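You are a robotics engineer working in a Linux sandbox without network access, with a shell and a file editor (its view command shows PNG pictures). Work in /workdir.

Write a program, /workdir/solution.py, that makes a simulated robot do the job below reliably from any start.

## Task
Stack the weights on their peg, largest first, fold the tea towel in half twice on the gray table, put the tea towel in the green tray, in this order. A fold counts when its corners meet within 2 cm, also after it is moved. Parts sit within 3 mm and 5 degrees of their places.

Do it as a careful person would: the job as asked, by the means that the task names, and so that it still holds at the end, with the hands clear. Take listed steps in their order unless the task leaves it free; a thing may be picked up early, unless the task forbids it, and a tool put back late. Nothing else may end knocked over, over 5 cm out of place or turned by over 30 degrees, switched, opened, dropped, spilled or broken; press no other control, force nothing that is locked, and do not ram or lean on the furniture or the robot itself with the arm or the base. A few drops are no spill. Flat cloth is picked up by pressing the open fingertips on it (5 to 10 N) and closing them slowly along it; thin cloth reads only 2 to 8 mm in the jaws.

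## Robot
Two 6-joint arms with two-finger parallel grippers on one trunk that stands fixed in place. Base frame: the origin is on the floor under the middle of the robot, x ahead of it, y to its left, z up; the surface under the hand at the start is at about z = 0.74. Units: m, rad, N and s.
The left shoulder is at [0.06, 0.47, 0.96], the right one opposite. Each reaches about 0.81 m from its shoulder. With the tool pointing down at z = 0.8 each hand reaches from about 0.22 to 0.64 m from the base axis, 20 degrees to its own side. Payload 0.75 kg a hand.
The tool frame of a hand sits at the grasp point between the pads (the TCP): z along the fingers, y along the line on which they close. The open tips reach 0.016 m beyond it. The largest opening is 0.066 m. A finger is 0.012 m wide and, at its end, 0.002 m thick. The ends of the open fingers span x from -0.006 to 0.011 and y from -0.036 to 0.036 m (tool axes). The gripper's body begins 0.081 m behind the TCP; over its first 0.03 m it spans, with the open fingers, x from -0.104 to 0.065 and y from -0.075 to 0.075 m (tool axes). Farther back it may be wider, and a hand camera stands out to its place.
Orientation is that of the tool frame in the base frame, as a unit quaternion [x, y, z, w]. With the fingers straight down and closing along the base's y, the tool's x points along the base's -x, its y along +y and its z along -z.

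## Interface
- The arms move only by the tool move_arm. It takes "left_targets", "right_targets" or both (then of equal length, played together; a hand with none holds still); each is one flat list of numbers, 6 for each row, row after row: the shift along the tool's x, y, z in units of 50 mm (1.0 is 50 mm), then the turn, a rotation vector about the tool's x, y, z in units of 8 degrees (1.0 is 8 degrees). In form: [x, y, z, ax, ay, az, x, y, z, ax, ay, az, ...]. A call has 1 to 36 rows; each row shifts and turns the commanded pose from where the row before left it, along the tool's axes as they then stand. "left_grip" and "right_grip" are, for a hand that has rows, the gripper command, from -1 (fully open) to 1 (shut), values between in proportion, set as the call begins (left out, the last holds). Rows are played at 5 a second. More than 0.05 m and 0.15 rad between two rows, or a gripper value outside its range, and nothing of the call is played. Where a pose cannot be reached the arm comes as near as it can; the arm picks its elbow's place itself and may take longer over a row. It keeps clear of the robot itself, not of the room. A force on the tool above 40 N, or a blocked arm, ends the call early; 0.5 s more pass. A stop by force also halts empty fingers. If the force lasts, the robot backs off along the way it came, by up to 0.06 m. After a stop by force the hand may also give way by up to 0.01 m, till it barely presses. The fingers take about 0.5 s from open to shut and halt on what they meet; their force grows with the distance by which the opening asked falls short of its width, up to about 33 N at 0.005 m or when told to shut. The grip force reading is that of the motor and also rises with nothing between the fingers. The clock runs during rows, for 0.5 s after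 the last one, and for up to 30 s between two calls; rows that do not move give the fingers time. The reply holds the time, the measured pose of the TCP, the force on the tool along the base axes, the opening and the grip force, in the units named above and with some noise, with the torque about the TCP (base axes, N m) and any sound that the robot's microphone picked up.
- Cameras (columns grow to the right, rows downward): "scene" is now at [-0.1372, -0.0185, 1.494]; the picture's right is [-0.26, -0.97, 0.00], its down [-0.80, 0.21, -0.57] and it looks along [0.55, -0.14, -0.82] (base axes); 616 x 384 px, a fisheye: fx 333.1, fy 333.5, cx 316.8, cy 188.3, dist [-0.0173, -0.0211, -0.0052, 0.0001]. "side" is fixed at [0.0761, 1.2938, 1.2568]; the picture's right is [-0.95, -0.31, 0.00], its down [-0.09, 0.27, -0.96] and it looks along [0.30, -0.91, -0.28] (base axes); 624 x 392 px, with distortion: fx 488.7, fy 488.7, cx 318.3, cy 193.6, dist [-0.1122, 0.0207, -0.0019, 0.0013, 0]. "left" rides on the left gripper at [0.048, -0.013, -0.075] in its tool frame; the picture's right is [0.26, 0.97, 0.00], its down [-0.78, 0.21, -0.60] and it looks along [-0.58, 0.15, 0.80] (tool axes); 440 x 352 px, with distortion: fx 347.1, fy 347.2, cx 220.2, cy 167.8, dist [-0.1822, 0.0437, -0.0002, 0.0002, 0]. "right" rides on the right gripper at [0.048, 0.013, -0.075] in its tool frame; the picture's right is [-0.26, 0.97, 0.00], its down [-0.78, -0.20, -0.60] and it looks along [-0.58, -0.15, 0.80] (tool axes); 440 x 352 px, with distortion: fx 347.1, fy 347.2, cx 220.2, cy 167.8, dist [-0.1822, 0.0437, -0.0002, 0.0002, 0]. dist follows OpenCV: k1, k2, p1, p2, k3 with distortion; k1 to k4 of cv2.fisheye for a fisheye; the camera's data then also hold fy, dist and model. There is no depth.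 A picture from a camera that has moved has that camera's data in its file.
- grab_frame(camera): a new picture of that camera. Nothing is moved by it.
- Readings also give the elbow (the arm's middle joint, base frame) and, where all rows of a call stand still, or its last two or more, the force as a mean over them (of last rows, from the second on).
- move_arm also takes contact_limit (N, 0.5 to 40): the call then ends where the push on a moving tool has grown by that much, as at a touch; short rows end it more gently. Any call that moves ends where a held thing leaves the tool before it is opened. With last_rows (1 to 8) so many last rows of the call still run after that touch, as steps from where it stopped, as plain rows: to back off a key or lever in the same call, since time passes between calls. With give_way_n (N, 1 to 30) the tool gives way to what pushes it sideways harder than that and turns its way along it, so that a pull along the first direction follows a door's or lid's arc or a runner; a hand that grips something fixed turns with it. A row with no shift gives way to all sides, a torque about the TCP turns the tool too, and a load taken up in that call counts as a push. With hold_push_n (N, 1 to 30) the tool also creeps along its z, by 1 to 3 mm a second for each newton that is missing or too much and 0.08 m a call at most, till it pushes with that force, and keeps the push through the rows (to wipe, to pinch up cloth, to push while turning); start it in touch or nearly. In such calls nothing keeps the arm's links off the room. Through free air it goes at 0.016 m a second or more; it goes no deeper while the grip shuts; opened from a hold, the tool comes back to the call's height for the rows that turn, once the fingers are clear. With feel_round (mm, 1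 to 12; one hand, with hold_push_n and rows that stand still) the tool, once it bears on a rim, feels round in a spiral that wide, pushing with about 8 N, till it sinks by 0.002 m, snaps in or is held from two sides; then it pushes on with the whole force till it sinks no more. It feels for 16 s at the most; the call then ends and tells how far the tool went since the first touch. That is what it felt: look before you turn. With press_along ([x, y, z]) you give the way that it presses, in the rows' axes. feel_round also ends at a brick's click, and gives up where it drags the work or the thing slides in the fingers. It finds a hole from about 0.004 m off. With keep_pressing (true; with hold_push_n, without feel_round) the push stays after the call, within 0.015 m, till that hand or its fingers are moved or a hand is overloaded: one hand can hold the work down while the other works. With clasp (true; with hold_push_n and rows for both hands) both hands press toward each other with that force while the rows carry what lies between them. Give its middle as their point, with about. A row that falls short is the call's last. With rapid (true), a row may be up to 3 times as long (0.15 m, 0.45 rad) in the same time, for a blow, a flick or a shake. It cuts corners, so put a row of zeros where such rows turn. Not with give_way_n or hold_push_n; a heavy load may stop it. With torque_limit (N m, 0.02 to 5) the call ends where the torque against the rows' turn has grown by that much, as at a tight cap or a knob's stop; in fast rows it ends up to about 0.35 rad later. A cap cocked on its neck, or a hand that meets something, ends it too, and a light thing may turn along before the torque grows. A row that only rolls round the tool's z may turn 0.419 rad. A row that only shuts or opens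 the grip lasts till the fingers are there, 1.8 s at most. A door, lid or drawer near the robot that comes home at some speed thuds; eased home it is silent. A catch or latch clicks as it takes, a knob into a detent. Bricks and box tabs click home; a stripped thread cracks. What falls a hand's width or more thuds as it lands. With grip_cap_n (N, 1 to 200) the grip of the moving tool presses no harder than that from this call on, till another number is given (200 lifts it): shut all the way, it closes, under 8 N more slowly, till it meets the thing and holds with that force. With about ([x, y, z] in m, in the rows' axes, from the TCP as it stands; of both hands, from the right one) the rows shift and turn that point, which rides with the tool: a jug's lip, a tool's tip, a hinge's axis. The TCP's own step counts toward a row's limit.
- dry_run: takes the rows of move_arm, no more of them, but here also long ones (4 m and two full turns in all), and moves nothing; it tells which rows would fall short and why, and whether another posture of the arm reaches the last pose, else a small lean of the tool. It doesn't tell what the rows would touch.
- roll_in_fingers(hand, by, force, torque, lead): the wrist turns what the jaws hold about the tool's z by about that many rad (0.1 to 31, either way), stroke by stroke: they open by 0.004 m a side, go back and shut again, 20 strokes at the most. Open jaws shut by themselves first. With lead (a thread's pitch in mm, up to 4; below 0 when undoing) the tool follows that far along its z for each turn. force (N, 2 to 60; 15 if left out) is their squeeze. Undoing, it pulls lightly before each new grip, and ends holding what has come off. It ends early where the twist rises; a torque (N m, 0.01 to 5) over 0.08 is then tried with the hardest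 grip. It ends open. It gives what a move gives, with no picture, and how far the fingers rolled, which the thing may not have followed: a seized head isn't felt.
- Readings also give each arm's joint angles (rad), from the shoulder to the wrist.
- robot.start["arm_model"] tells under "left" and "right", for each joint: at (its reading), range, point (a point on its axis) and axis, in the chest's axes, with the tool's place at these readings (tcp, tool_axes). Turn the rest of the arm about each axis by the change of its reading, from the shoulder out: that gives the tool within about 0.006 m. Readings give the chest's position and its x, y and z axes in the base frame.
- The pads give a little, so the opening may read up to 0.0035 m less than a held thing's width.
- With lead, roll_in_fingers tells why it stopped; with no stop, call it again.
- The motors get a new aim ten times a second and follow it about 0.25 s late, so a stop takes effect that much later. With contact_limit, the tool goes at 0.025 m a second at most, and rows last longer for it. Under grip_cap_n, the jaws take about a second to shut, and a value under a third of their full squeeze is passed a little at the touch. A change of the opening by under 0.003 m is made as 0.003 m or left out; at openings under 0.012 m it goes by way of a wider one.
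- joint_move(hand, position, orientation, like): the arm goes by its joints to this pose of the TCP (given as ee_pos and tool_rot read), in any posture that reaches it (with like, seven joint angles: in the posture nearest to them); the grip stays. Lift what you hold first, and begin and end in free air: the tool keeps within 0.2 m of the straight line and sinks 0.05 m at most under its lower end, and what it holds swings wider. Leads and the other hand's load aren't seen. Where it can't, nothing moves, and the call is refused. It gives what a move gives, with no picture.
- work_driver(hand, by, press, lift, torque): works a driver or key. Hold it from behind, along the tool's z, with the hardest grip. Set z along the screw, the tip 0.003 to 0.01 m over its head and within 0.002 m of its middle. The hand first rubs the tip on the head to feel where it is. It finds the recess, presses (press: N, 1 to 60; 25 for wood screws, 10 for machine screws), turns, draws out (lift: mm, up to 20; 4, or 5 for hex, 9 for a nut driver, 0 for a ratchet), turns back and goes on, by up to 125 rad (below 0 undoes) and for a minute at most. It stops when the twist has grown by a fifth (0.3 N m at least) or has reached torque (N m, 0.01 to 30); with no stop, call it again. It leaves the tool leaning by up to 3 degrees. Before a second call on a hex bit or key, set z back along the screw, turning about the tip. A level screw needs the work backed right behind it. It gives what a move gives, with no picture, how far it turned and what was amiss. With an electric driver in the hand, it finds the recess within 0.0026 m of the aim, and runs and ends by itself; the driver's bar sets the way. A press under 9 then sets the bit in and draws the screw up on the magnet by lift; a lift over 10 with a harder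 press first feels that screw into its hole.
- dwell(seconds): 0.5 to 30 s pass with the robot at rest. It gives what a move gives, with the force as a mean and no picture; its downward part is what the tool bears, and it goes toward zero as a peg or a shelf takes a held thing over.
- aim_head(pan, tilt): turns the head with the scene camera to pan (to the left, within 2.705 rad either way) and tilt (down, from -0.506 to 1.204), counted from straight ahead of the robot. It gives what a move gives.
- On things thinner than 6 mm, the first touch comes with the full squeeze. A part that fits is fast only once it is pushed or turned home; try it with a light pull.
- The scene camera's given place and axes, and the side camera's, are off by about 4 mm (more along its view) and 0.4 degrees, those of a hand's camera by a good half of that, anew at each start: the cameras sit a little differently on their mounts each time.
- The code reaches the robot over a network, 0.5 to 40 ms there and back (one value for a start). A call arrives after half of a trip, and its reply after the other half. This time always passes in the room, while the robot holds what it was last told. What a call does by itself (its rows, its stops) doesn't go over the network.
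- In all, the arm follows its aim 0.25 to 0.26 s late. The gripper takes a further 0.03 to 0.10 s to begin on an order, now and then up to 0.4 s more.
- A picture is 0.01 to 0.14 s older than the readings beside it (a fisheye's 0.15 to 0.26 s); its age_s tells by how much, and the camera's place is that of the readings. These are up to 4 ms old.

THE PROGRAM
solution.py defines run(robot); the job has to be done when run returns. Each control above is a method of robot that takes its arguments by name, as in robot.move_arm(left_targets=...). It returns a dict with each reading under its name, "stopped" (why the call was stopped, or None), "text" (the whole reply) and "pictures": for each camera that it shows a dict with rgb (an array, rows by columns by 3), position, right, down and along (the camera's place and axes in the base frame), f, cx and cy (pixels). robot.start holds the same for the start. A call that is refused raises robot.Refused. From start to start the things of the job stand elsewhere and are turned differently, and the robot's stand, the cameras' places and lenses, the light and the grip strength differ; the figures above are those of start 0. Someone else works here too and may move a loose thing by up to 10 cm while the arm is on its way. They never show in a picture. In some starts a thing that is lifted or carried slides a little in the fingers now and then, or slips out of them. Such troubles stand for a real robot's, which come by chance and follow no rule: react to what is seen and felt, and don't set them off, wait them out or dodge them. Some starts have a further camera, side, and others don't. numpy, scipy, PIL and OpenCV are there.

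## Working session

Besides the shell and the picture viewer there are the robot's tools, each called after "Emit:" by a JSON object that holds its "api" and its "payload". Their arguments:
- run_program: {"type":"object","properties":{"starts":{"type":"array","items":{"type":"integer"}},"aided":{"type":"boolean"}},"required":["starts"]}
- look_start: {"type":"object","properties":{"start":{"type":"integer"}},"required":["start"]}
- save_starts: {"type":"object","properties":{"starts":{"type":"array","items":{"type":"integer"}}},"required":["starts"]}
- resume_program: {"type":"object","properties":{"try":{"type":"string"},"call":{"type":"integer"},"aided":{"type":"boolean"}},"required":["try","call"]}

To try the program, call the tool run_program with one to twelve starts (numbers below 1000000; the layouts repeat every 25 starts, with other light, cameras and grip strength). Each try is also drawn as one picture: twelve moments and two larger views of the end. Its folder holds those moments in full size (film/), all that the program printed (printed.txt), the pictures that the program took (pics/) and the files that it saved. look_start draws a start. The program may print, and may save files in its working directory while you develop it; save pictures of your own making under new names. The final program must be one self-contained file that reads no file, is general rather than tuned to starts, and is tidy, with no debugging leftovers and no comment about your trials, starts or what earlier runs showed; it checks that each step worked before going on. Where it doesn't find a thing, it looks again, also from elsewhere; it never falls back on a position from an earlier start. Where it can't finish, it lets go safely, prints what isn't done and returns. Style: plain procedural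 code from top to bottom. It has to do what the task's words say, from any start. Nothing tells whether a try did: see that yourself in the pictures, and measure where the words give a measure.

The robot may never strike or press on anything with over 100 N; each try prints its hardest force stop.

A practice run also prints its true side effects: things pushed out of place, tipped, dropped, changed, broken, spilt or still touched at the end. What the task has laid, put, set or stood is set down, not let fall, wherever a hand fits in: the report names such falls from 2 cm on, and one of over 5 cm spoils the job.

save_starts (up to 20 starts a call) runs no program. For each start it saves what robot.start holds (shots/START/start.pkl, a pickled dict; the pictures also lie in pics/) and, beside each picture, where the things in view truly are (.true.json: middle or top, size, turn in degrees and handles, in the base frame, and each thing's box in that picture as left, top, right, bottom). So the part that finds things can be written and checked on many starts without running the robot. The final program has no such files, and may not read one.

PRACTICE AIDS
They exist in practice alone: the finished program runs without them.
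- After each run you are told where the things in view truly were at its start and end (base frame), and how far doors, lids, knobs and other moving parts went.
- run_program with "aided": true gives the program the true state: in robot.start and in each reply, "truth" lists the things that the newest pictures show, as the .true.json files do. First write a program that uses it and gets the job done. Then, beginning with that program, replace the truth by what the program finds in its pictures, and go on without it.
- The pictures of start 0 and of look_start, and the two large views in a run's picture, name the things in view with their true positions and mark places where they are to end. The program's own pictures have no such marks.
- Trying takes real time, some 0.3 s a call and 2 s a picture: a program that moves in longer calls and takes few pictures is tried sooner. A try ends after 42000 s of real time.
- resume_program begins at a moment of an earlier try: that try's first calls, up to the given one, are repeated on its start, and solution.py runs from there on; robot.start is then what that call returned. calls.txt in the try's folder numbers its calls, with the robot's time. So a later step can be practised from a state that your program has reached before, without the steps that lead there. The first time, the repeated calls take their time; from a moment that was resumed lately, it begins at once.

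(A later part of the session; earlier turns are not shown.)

```bash
cd /workdir; cat src/30_motion.py src/35_scene.py
```

```text
# ---------------------------------------------------------------- motion

def play(robot, plans, widths=None, **options):
    """Play equally long lists of aims, given as (arm, aims). Returns why the motion was stopped, or None."""
    for first in range(0, len(plans[0][1]), 36):
        call = dict(options)
        for k, (arm, aims) in enumerate(plans):
            rows = []
            for aim in aims[first:first + 36]:
                step = np.linalg.inv(arm["aim"]) @ aim
                shift, twist = step[:3, 3], turn_vector(step[:3, :3])
                part = min(1.0, 0.049 / (np.linalg.norm(shift) + 1e-9), 0.145 / (np.linalg.norm(twist) + 1e-9))
                rows += [*(part * shift / 0.05), *(part * twist / np.radians(8))]
                arm["aim"] = arm["aim"] @ frame(part * shift, turn(part * twist))
            call[arm["hand"] + "_targets"] = [round(float(v), 6) for v in rows]
            if widths is not None:
                call[arm["hand"] + "_grip"] = float(np.clip(1 - 2 * widths[k] / OPENING, -1, 1))
        reply = robot.move_arm(**call)
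        stopped = reply["stopped"]
        for arm, _ in plans:
            take_reading(arm, reply)
            short = any(key.startswith(arm["hand"]) and "out of reach" in key for key in reply)
            if short and np.linalg.norm(arm["aim"][:3, 3] - arm["read"][:3, 3]) > 0.025:
                stopped = stopped or f"the {arm['hand']} hand cannot reach its goal"
            if short or reply["stopped"]:
                arm["aim"], arm["way"] = arm["read"], np.zeros(6)
        if stopped:
            return stopped
    return None


def joint_lag(q, way):
    """How far friction and gravity keep each joint from its aim, for joints that last turned this way."""
    out = np.sin(q[1] + 0.2) + np.sin(q[1] + q[2]) - 1.1
    return np.array([0.0025, 0.015 + 0.006 * out, 0.008, 0.003, 0.003, 0.003]) * way - [0, 0.003 + 0.02 * out, 0, 0, 0, 0]


def lead_aims(arm, poses):
    """Aims that take the true tool along these poses: each joint is led by as much as it lags."""
    q, aims = arm["q"], []
    for pose in poses:
        goal = inverse(arm, pose, q + joint_errors(q, arm["errors"])) - joint_errors(q, arm["errors"])
        arm["way"] = np.clip(arm["way"] + (goal - q) / 0.002, -1, 1)
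        aims.append(forward(arm, np.clip(goal + joint_lag(goal, arm["way"]) + arm["trim"], *arm["range"].T))[0])
        q = goal
    return aims


def learn_trim(arm):
    """After a move through free air, note the part of the lag that joint_lag does not explain."""
    lag = inverse(arm, arm["aim"], arm["q"]) - arm["q"]
    arm["trim"] += 0.7 * (np.clip(lag - joint_lag(arm["q"], arm["way"]), -0.06, 0.06) - arm["trim"])


def travel(robot, routes, speed=0.2, rest=1, widths=None, free=True, **options):
    """Move arms together through equally many waypoints, given as (arm, poses), easing in and out."""
    paths = [[arm["pose"]] + list(poses) for arm, poses in routes]
    legs = [max(max(np.linalg.norm(path[i + 1][:3, 3] - path[i][:3, 3]) / speed,
                    np.linalg.norm(turn_vector(path[i + 1][:3, :3] @ path[i][:3, :3].T)) / min(0.6, 6 * speed))
                for path in paths) for i in range(len(paths[0]) - 1)]
    marks = np.r_[0, np.cumsum(np.maximum(legs, 1e-6))]
    count = int(np.ceil(marks[-1] * 5)) + 1
    pace = np.minimum(1.0, 0.5 * np.minimum(np.arange(count) + 1, count - np.arange(count)))
    places = np.interp(np.cumsum(pace) / pace.sum() * marks[-1], marks, np.arange(len(marks)))
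    plans = []
    for (arm, _), path in zip(routes, paths):
        index = np.minimum(places.astype(int), len(legs) - 1)
        aims = lead_aims(arm, [drawn_in(arm, between(path[i], path[i + 1], at - i), -0.008) for i, at in zip(index, places)])
        plans.append((arm, aims + aims[-1:] * rest))
    stopped = play(robot, plans, widths, **options)
    if free and not stopped:
        for arm, _ in routes:
            learn_trim(arm)
    return stopped


def settle(robot, goals, within=0.001, tries=4):
    """Nudge hands, given as (arm, pose), till their readings show them at the pose."""
    steer = [0, 1, 4]
    for _ in range(tries):
        plans = []
        for arm, pose in goals:
            miss = pose[:3, 3] - arm["pose"][:3, 3]
            if np.linalg.norm(miss * [1, 1, 0.7]) < within:
                continue
            levers = forward(arm, arm["q"])[1][:3, steer]
            step = np.zeros(6)
            step[steer] = np.clip(np.linalg.solve(levers, miss), -0.04, 0.04)
            step[steer] *= np.abs(step[steer]) * np.linalg.norm(levers, axis=0) > 0.5 * within
            way = np.where(step == 0, arm["way"], np.clip(arm["way"] + 1.5 * np.sign(step), -1, 1))
            step += joint_lag(arm["q"], way) - joint_lag(arm["q"], arm["way"])
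            arm["way"] = way
            plans.append((arm, [forward(arm, inverse(arm, arm["aim"], arm["q"]) + step)[0]] * 2))
        if not plans:
            return None
        stopped = play(robot, plans)
        if stopped:
            return stopped
    return None


def try_go(robot, arm, *poses, width=None, **options):
    return travel(robot, [(arm, poses)], widths=None if width is None else [width], **options)


def demand(stopped):
    if stopped:
        raise Trouble(stopped)


def go(robot, arm, *poses, **options):
    demand(try_go(robot, arm, *poses, **options))


def set_jaws(robot, arms, width, rows=3, **options):
    return play(robot, [(arm, [arm["aim"]] * rows) for arm in arms], [width] * len(arms), **options)


def hand_picture(robot, arm):
    picture = dict(robot.grab_frame(camera=arm["hand"])["pictures"][arm["hand"]])
    picture["q"] = inverse(arm, reported_pose(picture) @ np.linalg.inv(arm["given_mount"]), arm["q"])
    picture["tool"] = true_pose(arm, picture["q"])
    picture["pose"] = picture["tool"] @ camera_mount(arm, arm["errors"])
    picture["hand"], picture["width"] = arm["hand"], arm["width"]
    return picture


def scene_picture(robot, head):
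    picture = dict(robot.grab_frame(camera="scene")["pictures"]["scene"])
    picture["pose"] = reported_pose(picture) @ head
    return picture


def park(robot, arms):
    """Lift the hands and take them out of the head camera's view of the table."""
    routes = []
    for arm in arms:
        lifted = shifted(arm["pose"], max(0.0, TABLE_Z + 0.17 - arm["pose"][2, 3]) * UP)
        routes.append((arm, [lifted, frame([0.27, 1.4 * arm["shoulder"][1], TABLE_Z + 0.27], attitude(0.0))]))
    travel(robot, routes, widths=[OPENING] * len(arms))
# ---------------------------------------------------------------- the table as the head camera sees it

def greenness(rgb):
    return (rgb[..., 1] - np.maximum(rgb[..., 0], 0.5 * (rgb[..., 0] + rgb[..., 2]))) / (rgb[..., 1] + 0.1)


def table_grid(low, high, cell, z=TABLE_Z + 0.002):
    x, y = np.meshgrid(np.arange(low[0], high[0], cell), np.arange(low[1], high[1], cell), indexing="ij")
    return np.stack([x, y, np.full_like(x, z)], -1)


def disc(size):
    return cv2.getStructuringElement(cv2.MORPH_ELLIPSE, (size, size))


def opened(mask, size):
    return cv2.morphologyEx(mask.astype(np.uint8), cv2.MORPH_OPEN, disc(size)) > 0


def closed(mask, size):
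    return cv2.morphologyEx(mask.astype(np.uint8), cv2.MORPH_CLOSE, disc(size)) > 0


def grown(mask, size):
    return cv2.dilate(mask.astype(np.uint8), disc(size)) > 0


def largest(mask):
    count, labels, stats, _ = cv2.connectedComponentsWithStats(mask.astype(np.uint8))
    return labels == (1 + np.argmax(stats[1:, 4]) if count > 1 else -1)


def rectangle(points):
    """Middle, unit axes and half lengths of the tightest rectangle; the long side comes first."""
    corners = cv2.boxPoints(cv2.minAreaRect((points[:, :2] * 1000).astype(np.float32))) / 1000
    corners = np.c_[corners, np.full(4, points[0, 2])]
    sides = sorted([corners[1] - corners[0], corners[2] - corners[1]], key=np.linalg.norm, reverse=True)
    return dict(middle=corners.mean(0), axes=unit(sides), half=np.linalg.norm(sides, axis=1) / 2)


def white_of(rgb):
    """The colour that the table and the towel have in a picture."""
    flat = cv2.blur(rgb.astype(np.float32), (5, 5))[::4, ::4].reshape(-1, 3)
    tint = np.ptp(flat, axis=1) / (flat.max(1) + 1)
    pale = flat[tint <= max(0.22, np.percentile(tint, 5))]
    return np.maximum(np.median(pale[pale.min(1) >= 0.75 * np.percentile(pale.min(1), 97)], axis=0), 1)


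def balanced(rgb):
    return rgb.astype(np.float32) / white_of(rgb)


def overview(picture, z=TABLE_Z + 0.002):
    grid = table_grid((0.12, -0.85), (1.0, 0.7), 0.002, z)
    return grid, sample(balanced(picture["rgb"]), project(picture, grid))


def best_box(grid, evidence, half, angles, border=0.0):
    """Middle and long axis of the rectangle that covers most of the evidence, and has least of it along its border; or None."""
    offsets = table_grid((-0.19, -0.19), (0.191, 0.191), 0.002, 0.0)
    best, found = 0.1, None
    for angle in np.radians(angles):
        axis = heading(angle)
        outside = np.maximum(np.abs(offsets @ axis) - half[0], np.abs(offsets @ np.cross(UP, axis)) - half[1])
        box = 2.0 * (outside < 0) - (outside < border)
        score = cv2.filter2D(evidence, -1, box / (outside < 0).sum(), borderType=cv2.BORDER_CONSTANT)
        if score.max() > best:
            best, found = score.max(), dict(middle=grid[score > score.max() - 0.003].mean(0), axis=axis)
    print('box', round(best, 2), found and (found['middle'].round(4), np.degrees(bearing(found['axis'])).round()))  #D
    return found


def find_tray(picture):
    """The tray's footprint is green at the heights of both its foot and its rim."""
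    grid, foot = overview(picture, TABLE_Z)
    rim = overview(picture, TABLE_Z + TRAY_HEIGHT)[1]
    green = opened(closed(greenness(foot) > 0.15, 3) & closed(greenness(rim) > 0.15, 3), 7)
    pale = [(view.min(2) > 0.35) & (greenness(view) < 0.15) for view in (foot, rim)]
    return best_box(grid, green.astype(np.float32) - (pale[0] | pale[1]), TRAY_HALF, np.arange(-180, 0, 3))


def find_board(picture):
    grid, view = overview(picture, TABLE_Z + BOARD_HEIGHT / 2)
    warmth = (view[..., 0] - view[..., 2]) / (view[..., 0] + 0.1)
    wood = (warmth > 0.15) & (view[..., 1] > 0.72 * view[..., 0]) & (view[..., 0] > 0.5)
    pale = (np.abs(warmth) < 0.15) & (view.min(2) > 0.4)
    return best_box(grid, wood.astype(np.float32) - pale, BOARD_HALF, np.arange(-30, 31, 2), 0.01)


def tray_points(tray):
    steps = table_grid(-TRAY_HALF, TRAY_HALF + 0.001, 0.005).reshape(-1, 3)
    return tray["middle"] + steps[:, :2] @ [tray["axis"], np.cross(UP, tray["axis"])]


def find_table_edge(picture):
    """How far ahead the pale table top begins, straight in front of the robot."""
    grid, view = overview(picture, TABLE_Z)
    row = np.median(view[:, np.abs(grid[0, :, 1]) < 0.12], axis=1)
    pale = (row.min(1) > 0.4) & (np.ptp(row, axis=1) < 0.25 * row.max(1))
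    return grid[np.argmax(np.convolve(pale, np.ones(12), "valid") == 12), 0, 0]


def find_stripes(picture):
    """Points on the towel's green stripes."""
    grid, view = overview(picture)
    green = greenness(view)
    solid = grown(opened(closed(green > 0.15, 3), 17), 13)
    pale = cv2.blur((view.min(2) > 0.6).astype(np.float32), (21, 21)) > 0.35
    stripes = (cv2.GaussianBlur(green, (0, 0), 1.5) > 0.07) & pale & ~solid
    return grid[stripes & largest(grown(stripes, 21))]


def find_flat_towel(picture):
    stripes = find_stripes(picture)
    towel = rectangle(stripes) if len(stripes) > 500 else None
    return towel if towel and towel["half"][1] > 0.1 else None
```

```bash
cd /workdir; cat src/36_stripes.py src/40_calib.py
```

```text
def find_crossing(picture, near, along, across, radius=0.045):
    """The middle of the crossing of the double stripes that lies near a point, in the plane of two directions; or None."""
    steps = np.arange(-radius - 0.022, radius + 0.022, 0.001)
    grid = near + steps[:, None, None] * along + steps[None, :, None] * across
    green = np.clip((greenness(balanced(picture["rgb"])) - 0.04) / 0.27, 0, 1) * ~finger_mask(picture)
    green = sample(green.astype(np.float32), project(picture, grid))
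    u, v = np.mgrid[-22:23, -22:23]
    score = np.linalg.norm(grid - near, axis=2) < radius
    for middle in (0, np.pi / 2):
        best = 0
        for angle in middle + np.linspace(-0.5, 0.5, 11):
            band = np.abs(u * np.cos(angle) + v * np.sin(angle)) * 0.001 / STRIPE
            stripes, window = np.exp(-2 * (band - 1) ** 2) + np.exp(-2 * (band + 1) ** 2), np.hypot(u, v) < 22.5
            kernel = window * (stripes - stripes[window].mean())
            best = np.maximum(best, cv2.filter2D(green, -1, kernel / kernel[kernel > 0].sum()))
        score = score * np.sqrt(best)
    peak = np.unravel_index(score.argmax(), score.shape)
    print('crossing', score[peak].round(2), (grid[peak] * 1000).round(1), ((grid[peak] - near) * 1000).round(1))  #D
    return grid[peak] if score[peak] > 0.17 else None
# ---------------------------------------------------------------- calibration of arms and cameras

def finger_mask(picture):
    """The robot's own black parts in a picture, with a margin."""
    rgb = cv2.GaussianBlur(picture["rgb"], (0, 0), 1.0).astype(np.float32)
    level = np.percentile(rgb.max(2), 90)
    dark = (rgb.max(2) < 0.33 * level) & (np.ptp(rgb, axis=2) < 0.3 * rgb.max(2) + 4)
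    dark = cv2.morphologyEx(dark.astype(np.uint8), cv2.MORPH_OPEN, np.ones((3, 3)))
    _, labels, stats, _ = cv2.connectedComponentsWithStats(dark)
    return cv2.dilate(dark * (stats[labels, 4] > 2500), np.ones((7, 7))) > 0


def stripe_equations(pictures, towel, blur):
    """Normal equations for the shifts and turns of all cameras that make their views of the stripes agree."""
    cell = min(0.003, 0.75 * blur)
    extent = towel["half"] @ np.abs(towel["axes"]) + 2 * blur
    grid = table_grid(towel["middle"] - extent, towel["middle"] + extent, cell)
    inside = (np.abs((grid - towel["middle"]) @ towel["axes"].T) < towel["half"] + blur - 0.006).all(2)
    stride = max(1, int(1.5 * blur / cell))
    points = grid[::stride, ::stride].reshape(-1, 3)
    layers = []
    for picture in pictures:
        view = sample(picture["stripes"], project(picture, grid))
        view[~inside, 0] = 0
        green, seen = cv2.split(cv2.GaussianBlur(view, (0, 0), blur / cell))
        green /= np.maximum(seen, 0.1)
        layers.append([part[::stride, ::stride].ravel() for part in (green, seen > 0.93, *np.gradient(green, cell))])
    green, seen, along_x, along_y = np.transpose(layers, (1, 0, 2))
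    used = (seen.sum(0) >= 2) & ((green * seen).max(0) > 0.04)
    used &= (np.abs((points - towel["middle"]) @ towel["axes"].T) < towel["half"] - 0.012).all(1)
    green, seen, points = green[:, used], seen[:, used], points[used]
    miss = (green - (green * seen).sum(0) / seen.sum(0)) * seen
    blocks = []
    for k, picture in enumerate(pictures):
        ray = points - picture["pose"][:3, 3]
        gx, gy = along_x[k, used], along_y[k, used]
        slope = np.c_[gx, gy, -(gx * ray[:, 0] + gy * ray[:, 1]) / ray[:, 2]]
        blocks.append(-np.c_[slope, np.cross(ray, slope)] * seen[k][:, None])
    shared = np.hstack(blocks) / np.sqrt(seen.sum(0))[:, None]
    matrix = -shared.T @ shared
    for k, block in enumerate(blocks):
        matrix[6 * k:6 * k + 6, 6 * k:6 * k + 6] += block.T @ block
    noise = 8 * (miss ** 2).sum() / seen.sum()
    misfit = np.sqrt((miss ** 2).sum(1) / ((green ** 2 * seen).sum(1) + 1))
    return matrix / noise, -np.concatenate([block.T @ m for block, m in zip(blocks, miss)]) / noise, misfit


def expected_pose(picture, arms, errors):
    if "q" not in picture:
        return reported_pose(picture)
    k = [arm["hand"] for arm in arms].index(picture["hand"])
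    own = errors[14 * k:14 * k + 14]
    return true_pose(arms[k], picture["q"], own) @ camera_mount(arms[k], own)


def gap(a, b):
    return np.r_[a[:3, 3] - b[:3, 3], cv2.Rodrigues(a[:3, :3] @ b[:3, :3].T)[0].ravel()]


def fingertip_offset(arm, pictures):
    """How far the hand camera sits off its given place, judged by where it sees the corners of the open fingertips."""
    gray = cv2.GaussianBlur(np.percentile([p["rgb"].mean(2) for p in pictures], 65, axis=0).astype(np.float32), (0, 0), 0.7)
    corners, seen = FINGER_CORNER * [[1, -1, 1], [1, 1, 1]], []
    for corner in corners:
        guess, beyond = project(pictures[0], [corner, corner * [1, 0.98, 1] + [0.001, 0, 0.001]], arm["given_mount"])
        window = guess + np.stack(np.meshgrid(*[np.arange(-26, 26, 0.25)] * 2), -1)
        shade = sample(gray, window)
        finger = window[largest(shade < np.percentile(shade, [3, 85]).mean())]
        reach = finger @ unit(beyond - guess)
        seen.append(finger[reach > reach.max() - 0.5].mean(0))
    return least_squares(lambda by: (project(pictures[0], corners, shifted(arm["given_mount"], by)) - seen).ravel(),
                         np.zeros(3), x_scale=0.001).x


def error_prior(arm, pictures):
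    """Equations, scaled to unit noise, for what is known of an arm's errors before it has looked at the towel."""
    spread = np.r_[0.03, 0.02, 0.03, 0.06, 0.04, 0.06, [0.0002] * 3, [0.003] * 3, 0.005, 0.005]
    rows = [np.diag(1 / spread)] + [np.c_[forward(arm, p["q"])[1][:3], np.zeros((3, 8))] / 0.007 for p in pictures]
    values = np.zeros(sum(map(len, rows)))
    values[6:9] = fingertip_offset(arm, pictures) / spread[6:9]
    return np.vstack(rows), values


def stripe_crossings(picture):
    """Pixels of the small pale squares that the double stripes enclose where they cross."""
    green, free = cv2.split(picture["stripes"])
    count, labels, stats, middles = cv2.connectedComponentsWithStats((green < 0.5).astype(np.uint8), connectivity=4)
    found = []
    for k in range(1, count):
        x, y, wide, high, area = stats[k]
        if 8 < area < 900 and min(x, y) > 3 and x + wide < labels.shape[1] - 3 and y + high < labels.shape[0] - 3:
            size = np.ptp(on_level(picture, np.argwhere(labels == k)[:, ::-1], TABLE_Z), axis=0)[:2]
            if 0.003 < size.min() and size.max() < 0.013 and free[labels == k].all():
                found.append(middles[k])
    return found


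def rough_errors(arm, pictures, towel, rows, values):
    """A first estimate of an arm's errors: each crossing of the stripes has to lie in one place in all its pictures."""
    sightings = []
    for picture in pictures:
        for pixel in stripe_crossings(picture):
            place = towel["axes"] @ (on_level(picture, pixel, TABLE_Z)[0] - towel["middle"])
            if np.abs(np.abs(place) - towel["half"] + 0.045).max() < 0.08:
                sightings.append((picture["q"], rays(picture, pixel, np.eye(4))[0], (place > 0) @ [1, 2]))
    if len(sightings) < 8:
        raise Trouble("the hand cameras do not see the towel's stripes")
    corner = np.array([k for _, _, k in sightings])
    average = (corner[:, None] == corner) / np.bincount(corner)[corner]

    def misses(errors):
        poses = np.array([true_pose(arm, q, errors) @ camera_mount(arm, errors) for q, _, _ in sightings])
        ways = np.array([pose[:3, :3] @ ray for pose, (_, ray, _) in zip(poses, sightings)])
        places = poses[:, :2, 3] + ways[:, :2] * ((TABLE_Z + 0.002 - poses[:, 2, 3]) / ways[:, 2])[:, None]
        return np.r_[(places - average @ places).ravel() / 0.0015, rows @ errors - values]

    return least_squares(misses, np.zeros(14), x_scale=0.01, loss="soft_l1", f_scale=2.0).x


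def fit_errors(arms, pictures, towel):
    """Find the arms' joint offsets and all cameras' true poses from pictures of the flat towel. Returns their misfits."""
    for picture in pictures:
        free = ~finger_mask(picture)
        green = greenness(balanced(picture["rgb"]))
        green = np.clip((green - 0.04) / 0.27, 0, 1)
        picture["stripes"] = np.dstack([green * free, free]).astype(np.float32)
    own = [[p for p in pictures if p.get("hand") == arm["hand"]] for arm in arms]
    priors = [error_prior(arm, views) for arm, views in zip(arms, own)]
    errors = np.concatenate([rough_errors(arm, views, towel, *prior) for arm, views, prior in zip(arms, own, priors)])
    known, values = block_diag(*[rows for rows, _ in priors]), np.concatenate([values for _, values in priors])
    n = 6 * len(pictures)
    for picture in pictures:
        picture["pose"] = expected_pose(picture, arms, errors)
    for blur in (0.016, 0.016, 0.012, 0.008, 0.008, 0.005, 0.003, 0.003, 0.002, 0.002):
        matrix, vector = np.zeros((n + len(errors),) * 2), np.zeros(n + len(errors))
        towel = find_flat_towel(pictures[0]) or towel
        matrix[:n, :n], vector[:n], misfit = stripe_equations(pictures, towel, blur)
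        matrix[n:, n:], vector[n:] = known.T @ known, known.T @ (values - known @ errors)
        for k, picture in enumerate(pictures):
            expected = expected_pose(picture, arms, errors)
            rows = np.zeros((6, len(vector)))
            rows[:, 6 * k:6 * k + 6] = np.eye(6)
            rows[:, n:] = np.transpose([gap(expected, expected_pose(picture, arms, errors + step)) / 1e-4
                                        for step in 1e-4 * np.eye(len(errors))])
            slack = np.repeat([0.0004, 0.002] if "q" in picture else [0.005, 0.008], 3)
            matrix += rows.T @ (rows / slack[:, None] ** 2)
            vector += rows.T @ (gap(expected, picture["pose"]) / slack ** 2)
        step = np.linalg.solve(matrix, vector)
        errors = errors + step[n:]
        for picture, move in zip(pictures, step[:n].reshape(-1, 6)):
            picture["pose"] = frame(picture["pose"][:3, 3] + move[:3], turn(move[3:]) @ picture["pose"][:3, :3])
    for k, arm in enumerate(arms):
        arm["errors"] = errors[14 * k:14 * k + 14]
        arm["pose"] = true_pose(arm, arm["q"])
    return misfit


def calibration_tour(robot, arms, towel):
    """Picture the towel's corners with both hands, from many sides."""
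    views = [(-0.12, 0.17, 0.27, 0.0, -0.25, 0.0), (-0.11, 0.18, 0.15, -1.0, -0.35, 0.0), (-0.14, 0.21, 0.15, 0.0, 0.0, 0.35),
             (-0.12, 0.18, 0.15, 1.0, -0.1, 0.0), (-0.11, 0.17, 0.15, 2.2, -0.45, 0.0), (0.08, 0.19, 0.15, 2.4, -0.45, 0.0),
             (0.06, 0.17, 0.15, 1.4, -0.1, 0.0), (0.0, 0.17, 0.15, 0.5, 0.25, 0.0), (0.06, 0.2, 0.15, -0.9, -0.15, 0.0),
             (0.04, 0.18, 0.15, 0.0, 0.0, -0.35), (-0.03, 0.17, 0.27, 0.3, 0.0, 0.0)]
    pictures = []
    for ahead, aside, height, yaw, lean, roll in views:
        routes = []
        for arm, side in zip(arms, (1, -1)):
            place = towel["middle"] + [ahead, side * aside, height]
            facing = bearing(place - arm["shoulder"]) + side * yaw
            routes.append((arm, [drawn_in(arm, frame(place, turn(heading(facing) * roll * side) @ attitude(facing, lean)))]))
        travel(robot, routes, rest=2)
        pictures += [hand_picture(robot, arm) for arm in arms]
    return pictures


def head_error(picture, seen, places):
    """The correction of the head camera's pose that brings the points it has seen to their known places."""
    pixels, given = project(picture, seen), reported_pose(picture)

    def misses(error):
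        shown = project(picture, places, given @ frame(error[:3], turn(error[3:])))
        return np.r_[(shown - pixels).ravel() / 0.3, error[:3] / 0.005, error[3:] / 0.008]

    error = least_squares(misses, np.zeros(6), x_scale=0.01).x
    return frame(error[:3], turn(error[3:]))
```

```bash
cd /workdir; cat src/45_solids.py; cat src/50_weights.py
```

```text
# ---------------------------------------------------------------- seeing the weights and their stand

def circles(*profile, count=48):
    """Points on circles round the z axis, given as (radius, height)."""
    ways = np.array([heading(angle) for angle in np.linspace(0, 2 * np.pi, count, endpoint=False)])
    return np.vstack([radius * ways + height * UP for radius, height in profile])


def parts_of(kind):
    """The convex parts whose outlines show: of a weight about its middle, of the stand about its foot."""
    rim, top = RADIUS[kind] - 0.0004, THICKNESS / 2 - 0.0004
    if kind == "stand":
        top = BASE_HEIGHT - 0.0004
        return [circles((rim, 0.0004), (rim, top)), circles((rim, top)), peg_above(top)]
    return [circles((rim, -top), (rim, top)), circles((rim, top)), circles((BORE, top))]


def peg_above(height):
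    return circles((PEG_RADIUS, height), (PEG_RADIUS, PEG_TOP - 0.005), (0.0025, PEG_TOP))


def add_colours(picture, white):
    rgb = cv2.GaussianBlur(picture["rgb"].astype(np.float32) / np.float32(white), (0, 0), 0.7)
    picture["lab"] = cv2.cvtColor(np.clip(0.7 * rgb, 0, 1), cv2.COLOR_RGB2Lab) * np.float32([0.7, 1, 1])
    picture["hue"] = cv2.cvtColor(rgb, cv2.COLOR_RGB2HSV)[..., 0]
    picture["free"] = (~finger_mask(picture)).astype(np.float32)
    picture["vivid"] = np.clip(np.ptp(rgb, axis=2) / (rgb.max(2) + 0.2) / 0.08 - 1, 0, 1) * picture["free"]
    return picture


def likeness(picture, kind):
    hue, spread = HUE[kind]
    return np.exp(-(((picture["hue"] - hue + 180) % 360 - 180) / spread) ** 2) * picture["vivid"]


def spot(picture, kind, level, low=(0.15, -0.3), high=(0.85, 0.65)):
    """Likely places, the best first, of a disc of this kind's colour and size with its middle at about this level."""
    like, radius = likeness(picture, kind), RADIUS[kind]
    grid = table_grid(low, high, 0.002, level)
    share = cv2.blur(sample(like, project(picture, grid)), (int(radius / 0.0013),) * 2)
    places = grid[share > max(0.25, np.percentile(share, 80))][:, None]
    if not len(places):
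        return []
    ways = circles((1.0, 0.0), count=20)
    rim = places + 0.005 * np.sign(((places - picture["pose"][:3, 3]) * ways).sum(2))[..., None] * UP
    inner, outer = (project(picture, rim + (radius + step) * ways) for step in (-0.004, 0.005))
    contrast = np.linalg.norm(sample(picture["lab"], inner) - sample(picture["lab"], outer), axis=2)
    scores = (sample(like, inner) * np.tanh(contrast / 16) * sample(picture["free"], outer)).mean(1)
    found = []
    while scores.max() > 0.2 and len(found) < 2:
        found.append(places[scores.argmax(), 0])
        picture.setdefault('scores', []).append(round(float(scores.max()), 2))  #D
        scores[np.linalg.norm(places[:, 0] - found[-1], axis=1) < 1.5 * radius] = 0
    return found


def outline(picture, part, pose):
    """Evenly spaced points of a convex part that lie on its outline in the picture, and the outline's normals."""
    pixels = project(picture, carry(pose, part)).astype(np.float32)
    hull = cv2.convexHull(pixels, returnPoints=False).ravel()
    hull = np.r_[hull, hull[0]]
    run = np.r_[0, np.cumsum(np.linalg.norm(np.diff(pixels[hull], axis=0), axis=1))]
    marks = np.linspace(0, run[-1], int(np.clip(run[-1] / 3, 12, 150)), endpoint=False)
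    points = np.stack([np.interp(marks, run, column) for column in part[hull].T], 1)
    along = unit(np.gradient(project(picture, carry(pose, points)), axis=0))
    return points, along[:, ::-1] * [1, -1]


def edges_near(picture, pixels, normals, window):
    """How far along each normal the nearest clear edge lies, and whether there is one."""
    steps = np.arange(-window - 1, window + 1.1, 0.5)
    lines, aside = pixels[:, None] + steps[:, None] * normals[:, None], (normals[:, ::-1] * [1, -1])[:, None]
    shades = sum(sample(picture["lab"], lines + k * aside) for k in (-1, 0, 1)) / 3
    slope = np.linalg.norm(shades[:, 2:] - shades[:, :-2], axis=2)
    before, here, after, steps = slope[:, :-2], slope[:, 1:-1], slope[:, 2:], steps[2:-2]
    free = sample(picture["free"], lines) > 0.99
    peaks = (here > before) & (here >= after) & free[:, :-4] & free[:, 4:]
    merit = peaks * np.sqrt(here) * np.exp(-0.5 * (steps / window) ** 2)
    best = np.arange(len(pixels)), merit.argmax(1)
    bend = np.minimum(before[best] - 2 * here[best] + after[best], -1e-6)
    return steps[best[1]] + 0.25 * (before[best] - after[best]) / bend, peaks[best] & (here[best] > 1.0)


def fit_solid(pictures, parts, pose, slack, windows):
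    """Fit a round thing's outlines to the pictures' edges. `slack` is the doubt in its place and in its tilt about two axes.

    All pictures but the last may be off by a pixel or so. Returns the pose and, for each part, the share of its
    visible outline that lies on an edge."""
    slack = np.r_[slack, np.ones(2 * len(pictures) - 2), 0.01, 0.01]
    start, change = pose, np.zeros(len(slack))

    def posed(change):
        return start @ frame(change[:3], turn([*change[3:5], 0.0]))

    for window in windows:
        rows, offsets, shares = [], [], np.zeros((len(parts), 2))
        for picture, own in zip(pictures, np.eye(len(slack))[5:].reshape(len(pictures), 2, -1)):
            for part, share in zip(parts, shares):
                points, normals = outline(picture, part, pose)
                pixels = project(picture, carry(pose, points))
                offset, found = edges_near(picture, pixels + own @ change, normals, window)
                moved = [project(picture, carry(posed(change[:5] + step), points)) for step in 1e-5 * np.eye(5)]
                rows.append(np.c_[((moved - pixels) * normals).sum(2).T / 1e-5, normals @ own[:, 5:]][found])
                offsets.append(offset[found])
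                visible = sample(picture["free"], pixels[None]).sum()
                share += (np.abs(offset[found]) < 0.6 * window).sum(), max(visible, 0.4 * len(pixels))
        rows, offsets, step = np.vstack(rows), np.concatenate(offsets), 0 * change
        for scale in (window, window / 2, window / 3, window / 4):
            weighted = rows.T * 0.1 / (scale ** 2 + (offsets - rows @ step) ** 2)
            step = np.linalg.solve(weighted @ rows + np.diag(1 / slack ** 2), weighted @ offsets - change / slack ** 2)
        change = change + step
        pose = posed(change)
    return pose, shares[:, 0] / shares[:, 1]


def best_fit(pictures, parts, guesses, slack, windows=(10, 7, 5, 3, 2, 2)):
    """The best of the fits that begin at these poses, or None if even that misses much of the outlines."""
    pose, shares = max((fit_solid(pictures, parts, guess, slack, windows) for guess in guesses), key=lambda fit: fit[1].sum())
    print('fit', shares.round(2), (gap(pose, guesses[0])[:3] * 1000).round(1), np.degrees(pose[:2, 2]).round(1))  #D
    pictures[-1]['shares'] = shares  #D
    return pose if min(shares[0], shares.mean()) > 0.55 else None


def tilted(pose, most):
    """The pose, and copies of it tilted to all sides."""
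    tilts = np.vstack([np.zeros(3), circles((most / 2, 0.0), count=5), circles((most, 0.0), count=9)])
    return [pose @ frame(np.zeros(3), turn(tilt)) for tilt in tilts]


def fit_disc(pictures, kind, place):
    """Pose of a weight or of the bare stand that was spotted at a place in the last picture, or None."""
    parts = parts_of(kind)
    return best_fit(pictures, parts, tilted(frame(place - parts[0].mean(0)), 0.007 / RADIUS[kind]), [0.01, 0.01, 0.005, 0.3, 0.3])
# ---------------------------------------------------------------- stacking the weights

def close_picture(robot, arm):
    return add_colours(hand_picture(robot, arm), arm["white"])


def rise(robot, arm):
    lack = TABLE_Z + SAFE_HEIGHT - arm["pose"][2, 3]
    if lack > 0.008:
        go(robot, arm, drawn_in(arm, shifted(arm["pose"], lack * UP), 0.0))


def survey(robot, arm, head):
    """A picture from the head with the arm out of its way."""
    park(robot, [arm])
    picture = scene_picture(robot, head)
    return add_colours(picture, white_of(picture["rgb"]))


def look_at(robot, arm, kind, place):
    """Pose of a weight or of the bare stand near a place, from two views of the hand camera; or None."""
    for _ in range(3):
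        rise(robot, arm)
        facing, pictures = bearing(place - arm["shoulder"]), []
        for back, yaw in ((0.09, facing + 0.45), (0.05, facing - 0.35)):
            view = frame(on_table(place - back * heading(yaw), SAFE_HEIGHT + 0.005), attitude(yaw))
            go(robot, arm, drawn_in(arm, view), width=OPENING, rest=2)
            pictures.append(close_picture(robot, arm))
        found = spot(pictures[-1], kind, place[2], place - 0.13, place + 0.13)
        if not found:
            break
        pose, moved = fit_disc(pictures, kind, found[0]), np.linalg.norm(found[0] - place) > 0.04
        if pose is not None and not moved:
            wreport(robot, arm, 'seen', kind, pose)  #D
            return pose
        place = found[0]
    return None


def search(robot, arm, head, kind, place):
    """Look for a thing where it is thought to be, then where the head sees its like, then all over the board."""
    pose = look_at(robot, arm, kind, place)
    if pose is not None:
        return pose
    around = [np.array([x, y, place[2]]) for x in (0.34, 0.47, 0.6) for y in (0.42, 0.24)]
    for place in spot(survey(robot, arm, head), kind, place[2]) + around:
        pose = look_at(robot, arm, kind, place)
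        if pose is not None:
            return pose
    return None


def seat(count):
    """Height over the stand's foot of the middle of the weight that lies on this many others."""
    return BASE_HEIGHT + (count + 0.5) * THICKNESS


def strain(arm, pose):
    """How awkward a pose is: too far out, leaning too much, or with the wrist nearly straight."""
    tangent = np.cross(UP, pose[:3, 3] - arm["shoulder"])
    q = inverse(arm, frame(pose[:3, 3], pointing(pose[:3, 2], tangent)), arm["at"])
    return (200 * max(0.0, overreach(arm, pose) + 0.006) + 4 * max(0.0, np.arccos(-pose[2, 2]) - 0.6)
            + 8 * max(0.0, 0.35 - np.sin(q[4]) * np.cos(q[3])))


def lean_for(arm, stand):
    """How far the fingers have to lean from the peg for the hand to reach over it."""
    tip = carry(stand, (PEG_TOP + 0.02) * UP)
    for lean in np.arange(0.15, 0.8, 0.02):
        pose = tips_at(tip, swing(UP, stand[:3, 2]) @ attitude(bearing(tip - arm["shoulder"]), lean))
        if overreach(arm, pose) < -0.02:
            break
    return lean, pose


def measure_peg(robot, arm, stand, count):
    """The stand's pose from two close views of the free end of its peg, or None."""
    over, pictures = lean_for(arm, stand)[1], []
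    for roll in (0.6, -0.6):
        go(robot, arm, over @ frame(np.zeros(3), turn(roll * UP)), speed=0.15, rest=2)
        pictures.append(close_picture(robot, arm))
    guesses = [shifted(stand, by) for by in np.vstack([np.zeros(3), circles((0.004, 0.0), count=4)])]
    return best_fit(pictures, [peg_above(seat(count) - 0.005)], guesses, [0.004, 0.004, 0.003, 0.04, 0.04], (16, 10, 6, 4, 3, 3))


def inspect_stack(robot, arm, head, stand, count):
    """The pose of the stand and the number of weights that sit on it, given what they are thought to be."""
    for count in [count, *range(count, -1, -1)]:
        kind, height = (WEIGHTS[count - 1], seat(count - 1)) if count else ("stand", 0.0)
        top = search(robot, arm, head, kind, carry(stand, max(height, BASE_HEIGHT / 2) * UP))
        if top is None:
            continue
        if count and np.linalg.norm(top[:3, 3] - carry(stand, height * UP)) < 0.006:
            top[:3, :3] = stand[:3, :3]
        found = measure_peg(robot, arm, top @ frame(-height * UP), count)
        if found is not None and np.linalg.norm(top[:3, 3] - carry(found, height * UP)) < 0.006:
            wreport(robot, arm, 'peg', 'stand', found)  #D
            return found, count
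    raise Trouble("the peg stand is not to be found")


def good_place(stand, board, towel, weights, moved):
    """A place near the stand where it stands firmly on the board, clear of the towel and of the loose weights."""
    foot = on_table(stand[:3, 3])
    places = table_grid(foot - 0.044, foot + 0.045, 0.002, TABLE_Z + BOARD_HEIGHT).reshape(-1, 3)
    way = (places - foot)[:, :2]
    places = places[np.linalg.norm(way + moved[:2], axis=1) < 0.041]
    inside = (BOARD_HALF - np.abs((places - board["middle"]) @ np.c_[board["axis"], np.cross(UP, board["axis"])])).min(1)
    cost = 0.2 * np.linalg.norm((places - foot)[:, :2], axis=1) + 5 * np.maximum(0, 0.014 - inside) + np.maximum(0, 0.024 - inside)
    if towel is not None:
        aside = (np.abs((places - towel["middle"]) @ towel["axes"].T) - towel["half"]).max(1)
        cost += 0.7 * np.maximum(0, 0.075 - aside)
    for kind, place in weights.items():
        free = np.linalg.norm((places - place)[:, :2], axis=1) - RADIUS[kind] - RADIUS["stand"]
        cost += 10 * np.maximum(0, 0.014 - free)
    return places[cost.argmin()]


def move_stand(robot, arm, stand, place):
    """Take the stand by its peg and set it down upright at a place. Returns how far it was moved."""
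    over, axis = lean_for(arm, stand)[1], stand[:3, 2]
    go(robot, arm, over, width=0.04)
    go(robot, arm, shifted(over, -0.052 * axis), speed=0.08)
    close_slowly(robot, [arm], [0.02, 0.0])
    moved = np.zeros(3)
    if arm["width"] > 0.005:
        held = np.linalg.inv(stand) @ arm["pose"]
        goal = frame(place, swing(axis, UP) @ stand[:3, :3]) @ held
        lifted = shifted(goal, on_table(stand[:3, 3], BOARD_HEIGHT + 0.009) - place)
        wreport(robot, arm, 'grip', 'stand', stand)  #D
        if not try_go(robot, arm, lifted, shifted(goal, 0.009 * UP), speed=0.04, free=False):
            settle(robot, [(arm, shifted(goal, 0.007 * UP))], within=0.002)
            wreport(robot, arm, 'hover', 'stand', arm['pose'] @ np.linalg.inv(held))  #D
            try_go(robot, arm, shifted(goal, -0.002 * UP), speed=0.03, free=False)
        moved = (arm["pose"] @ np.linalg.inv(held) - stand)[:3, 3]
        wreport(robot, arm, 'set', 'stand', arm['pose'] @ np.linalg.inv(held))  #D
    set_jaws(robot, [arm], 0.045, rows=1)
    rise(robot, arm)
    return moved


def hand_gap(pose, width, points):
    """The least distance of these points from the fingers and the body of the hand."""
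    x, y, z = carry(np.linalg.inv(pose), points).T
    back, out = FINGERTIPS[2] - z, np.abs(y) - width / 2
    fingers = np.max([np.abs(x - FINGERTIPS[0]) - 0.008 - 0.3 * back, out - 0.003 - 0.4 * back, -out, -back], axis=0)
    body = np.max([x - 0.07, -0.104 - x, np.abs(y) - 0.075, z + 0.072], axis=0)
    return np.minimum(fingers, body).min()


def grasp_for(arm, kind, weight, lean, opening, obstacles):
    """The axes of the grasp across a weight that is easiest on the arm and keeps the hand clear of everything else."""
    middle, tilt = weight[:3, 3], swing(UP, weight[:3, 2])
    facing, lowest, choices = bearing(middle - arm["shoulder"]), carry(weight, parts_of(kind)[0])[:, 2].min(), []
    for more in (0.0, 0.15, 0.3):
        for yaw in np.arange(-2.55, 2.6, 0.15):
            axes = tilt @ attitude(facing + yaw, lean + more)
            pose = frame(middle - axes @ WEIGHT_HOLD, axes)
            tips = carry(pose, FINGERTIPS)[2] - abs(axes[2, 1]) * opening / 2
            cost = (0.1 * abs(yaw) + more + strain(arm, pose) + 200 * max(0.0, 0.012 - hand_gap(pose, opening, obstacles))
                    + 150 * max(0.0, lowest + 0.003 - tips))
            choices.append((cost, axes))
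    print('grasp', kind, np.argmin([c for c, _ in choices]), round(min(c for c, _ in choices), 2), round(lean, 2))  #D
    return min(choices, key=lambda choice: choice[0])[1]


def holds_weight(arm, kind):
    return abs(arm["width"] - 1.95 * RADIUS[kind] + 0.001) < 0.005


def held_pose(robot, arm, kind, held):
    """The pose in the hand of a weight that was last held like this, or None if it is no longer there."""
    if not holds_weight(arm, kind):
        return None
    picture = close_picture(robot, arm)
    slides = [frame(held[:3, 3] + [x, 0, z], turn(pitch * LEFT) @ held[:3, :3])
              for x, z in ((0, 0), (0.004, 0), (-0.004, 0), (0, 0.004)) for pitch in (0, -0.25, 0.25)]
    pose = best_fit([picture], parts_of(kind), [picture["tool"] @ slide for slide in slides],
                    [0.005, 0.002, 0.003, 0.2, 0.03], (20, 14, 9, 6, 4, 4))
    return None if pose is None else np.linalg.inv(picture["tool"]) @ pose


def pick_weight(robot, arm, kind, weight, lean, obstacles):
    """Grasp a weight and lift it a little. Returns its pose in the hand, or None."""
    opening = min(OPENING, 2 * RADIUS[kind] + 0.016)
    axes, axis = grasp_for(arm, kind, weight, lean, opening, obstacles), weight[:3, 2]
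    ready = frame(weight[:3, 3] - axes @ WEIGHT_HOLD + 0.03 * axis, axes)
    go(robot, arm, frame(on_table(ready[:3, 3], SAFE_HEIGHT), axes), ready, rest=2)
    weight = best_fit([close_picture(robot, arm)], parts_of(kind), [weight], [0.003, 0.003, 0.002, 0.06, 0.06], (14, 10, 7, 5, 3, 3))
    if weight is None:
        return None
    wreport(robot, arm, 'ready', kind, weight)  #D
    grasp = frame(weight[:3, 3] - axes @ WEIGHT_HOLD, axes)
    go(robot, arm, shifted(grasp, 0.018 * axis), speed=0.06, width=opening)
    settle(robot, [(arm, shifted(grasp, 0.018 * axis))])
    if try_go(robot, arm, grasp, speed=0.04, free=False) or (arm["pose"] - grasp)[:3, 3] @ axis > 0.006:
        return None
    settle(robot, [(arm, grasp)], within=0.0015, tries=2)
    wreport(robot, arm, 'at', kind, arm['pose'] @ np.linalg.inv(grasp) @ weight)  #D
    set_jaws(robot, [arm], 0.0, rows=1, grip_cap_n=30)
    held = np.linalg.inv(arm["pose"]) @ weight
    held = frame(held[:3, 3] * [1, 0, 1], pointing(held[:3, 2] * [1, 0, 1], LEFT))
    if holds_weight(arm, kind) and not try_go(robot, arm, shifted(grasp, 0.015 * UP), speed=0.06, rest=2):
        held = held_pose(robot, arm, kind, held)
        if held is not None:
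            wreport(robot, arm, 'held', kind, arm['pose'] @ held)  #D
            return held
        try_go(robot, arm, shifted(grasp, 0.002 * UP), speed=0.04, free=False)
    set_jaws(robot, [arm], opening, rows=1)
    return None


def thread_weight(robot, arm, kind, held, stand, count):
    """Carry the held weight over the peg and down it to its seat. Returns whether it got there."""
    axis, facing = stand[:3, 2], bearing(stand[:3, 3] - arm["shoulder"])
    touch = PEG_TOP + THICKNESS / 2

    def at(height, yaw):
        axes = swing(attitude(yaw) @ held[:3, 2], axis) @ attitude(yaw)
        return frame(carry(stand, height * UP) - axes @ held[:3, 3], axes)

    yaw = min(facing + np.arange(-1.5, 1.6, 0.25), key=lambda yaw: 0.2 * abs(yaw - facing)
              + strain(arm, at(touch, yaw)) + strain(arm, at(seat(count), yaw)))
    lifted = frame(on_table(arm["pose"][:3, 3], SAFE_HEIGHT), arm["pose"][:3, :3])
    if try_go(robot, arm, lifted, at(touch + 0.025, yaw), speed=0.15):
        return False
    for _ in range(3):
        if try_go(robot, arm, at(touch + 0.008, yaw), speed=0.05, rest=2):
            return False
        before, held = held, held_pose(robot, arm, kind, held)
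        if held is None:
            return False
        if np.linalg.norm(gap(held, before) * [1, 1, 1, 0.03, 0.03, 0.03]) < 0.003:
            break
    settle(robot, [(arm, at(touch + 0.005, yaw))], within=0.0006, tries=5)
    wreport(robot, arm, 'over', kind, arm['pose'] @ held, stand)  #D
    stopped = try_go(robot, arm, at(touch - 0.012, yaw), speed=0.025, free=False)
    wreport(robot, arm, 'in', kind, arm['pose'] @ held, stand)  #D
    if stopped or (arm["pose"] - at(touch, yaw))[:3, 3] @ axis > -0.007:
        return False
    stopped = try_go(robot, arm, at(seat(count), yaw), speed=0.04, free=False, rest=2)
    wreport(robot, arm, 'seat', kind, arm['pose'] @ held, stand)  #D
    return True


def put_back(robot, arm, grasp):
    """Set a weight down again where it was taken from."""
    rise(robot, arm)
    if arm["width"] > 0.01:
        try_go(robot, arm, frame(on_table(grasp[:3, 3], SAFE_HEIGHT), grasp[:3, :3]), grasp, speed=0.12)
        feel_down(robot, arm)


def stack_weights(robot, arm, head):
    """Stack all the weights. Returns the pose of their stand."""
    picture = survey(robot, arm, head)
    board, towel, level = find_board(picture), find_flat_towel(picture), TABLE_Z + BOARD_HEIGHT + 0.005
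    anywhere = np.array([0.45, 0.35, level])
    places = {kind: (spot(picture, kind, level) + [anywhere])[0] for kind in RADIUS}
    stand, count, moved = frame(on_table(places.pop("stand"), BOARD_HEIGHT)), 0, np.zeros(3)
    for attempt in range(20):
        stand, count = inspect_stack(robot, arm, head, stand, count)
        if count == len(WEIGHTS):
            return stand
        loose = {kind: places[kind] for kind in WEIGHTS[count:]}
        if board and count == 0 and attempt < 3:
            place = good_place(stand, board, towel, loose, moved)
            print('place', (place - stand[:3, 3]).round(3), moved.round(3))  #D
            if np.linalg.norm((place - stand[:3, 3])[:2]) > 0.01:
                moved += move_stand(robot, arm, stand, place)
                continue
        kind = WEIGHTS[count]
        weight = search(robot, arm, head, kind, loose.pop(kind))
        if weight is None:
            raise Trouble(f"the {kind} weight is not to be found")
        places[kind] = weight[:3, 3]
        obstacles = [place + parts_of(other)[0] for other, place in loose.items()]
        obstacles.append(carry(stand, circles((0.04, BASE_HEIGHT), *[(0.012, z) for z in (0.04, 0.06, 0.08, PEG_TOP)])))
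        held = pick_weight(robot, arm, kind, weight, lean_for(arm, stand)[0], np.vstack(obstacles))
        if held is None:
            continue
        lifted = arm["pose"]
        if thread_weight(robot, arm, kind, held, stand, count):
            count += 1
        else:
            put_back(robot, arm, lifted)
        set_jaws(robot, [arm], min(OPENING, 2 * RADIUS[kind] + 0.016), rows=1)
        go(robot, arm, shifted(arm["pose"], 0.025 * stand[:3, 2]), speed=0.05)
    raise Trouble("the weights would not go on their peg")
```

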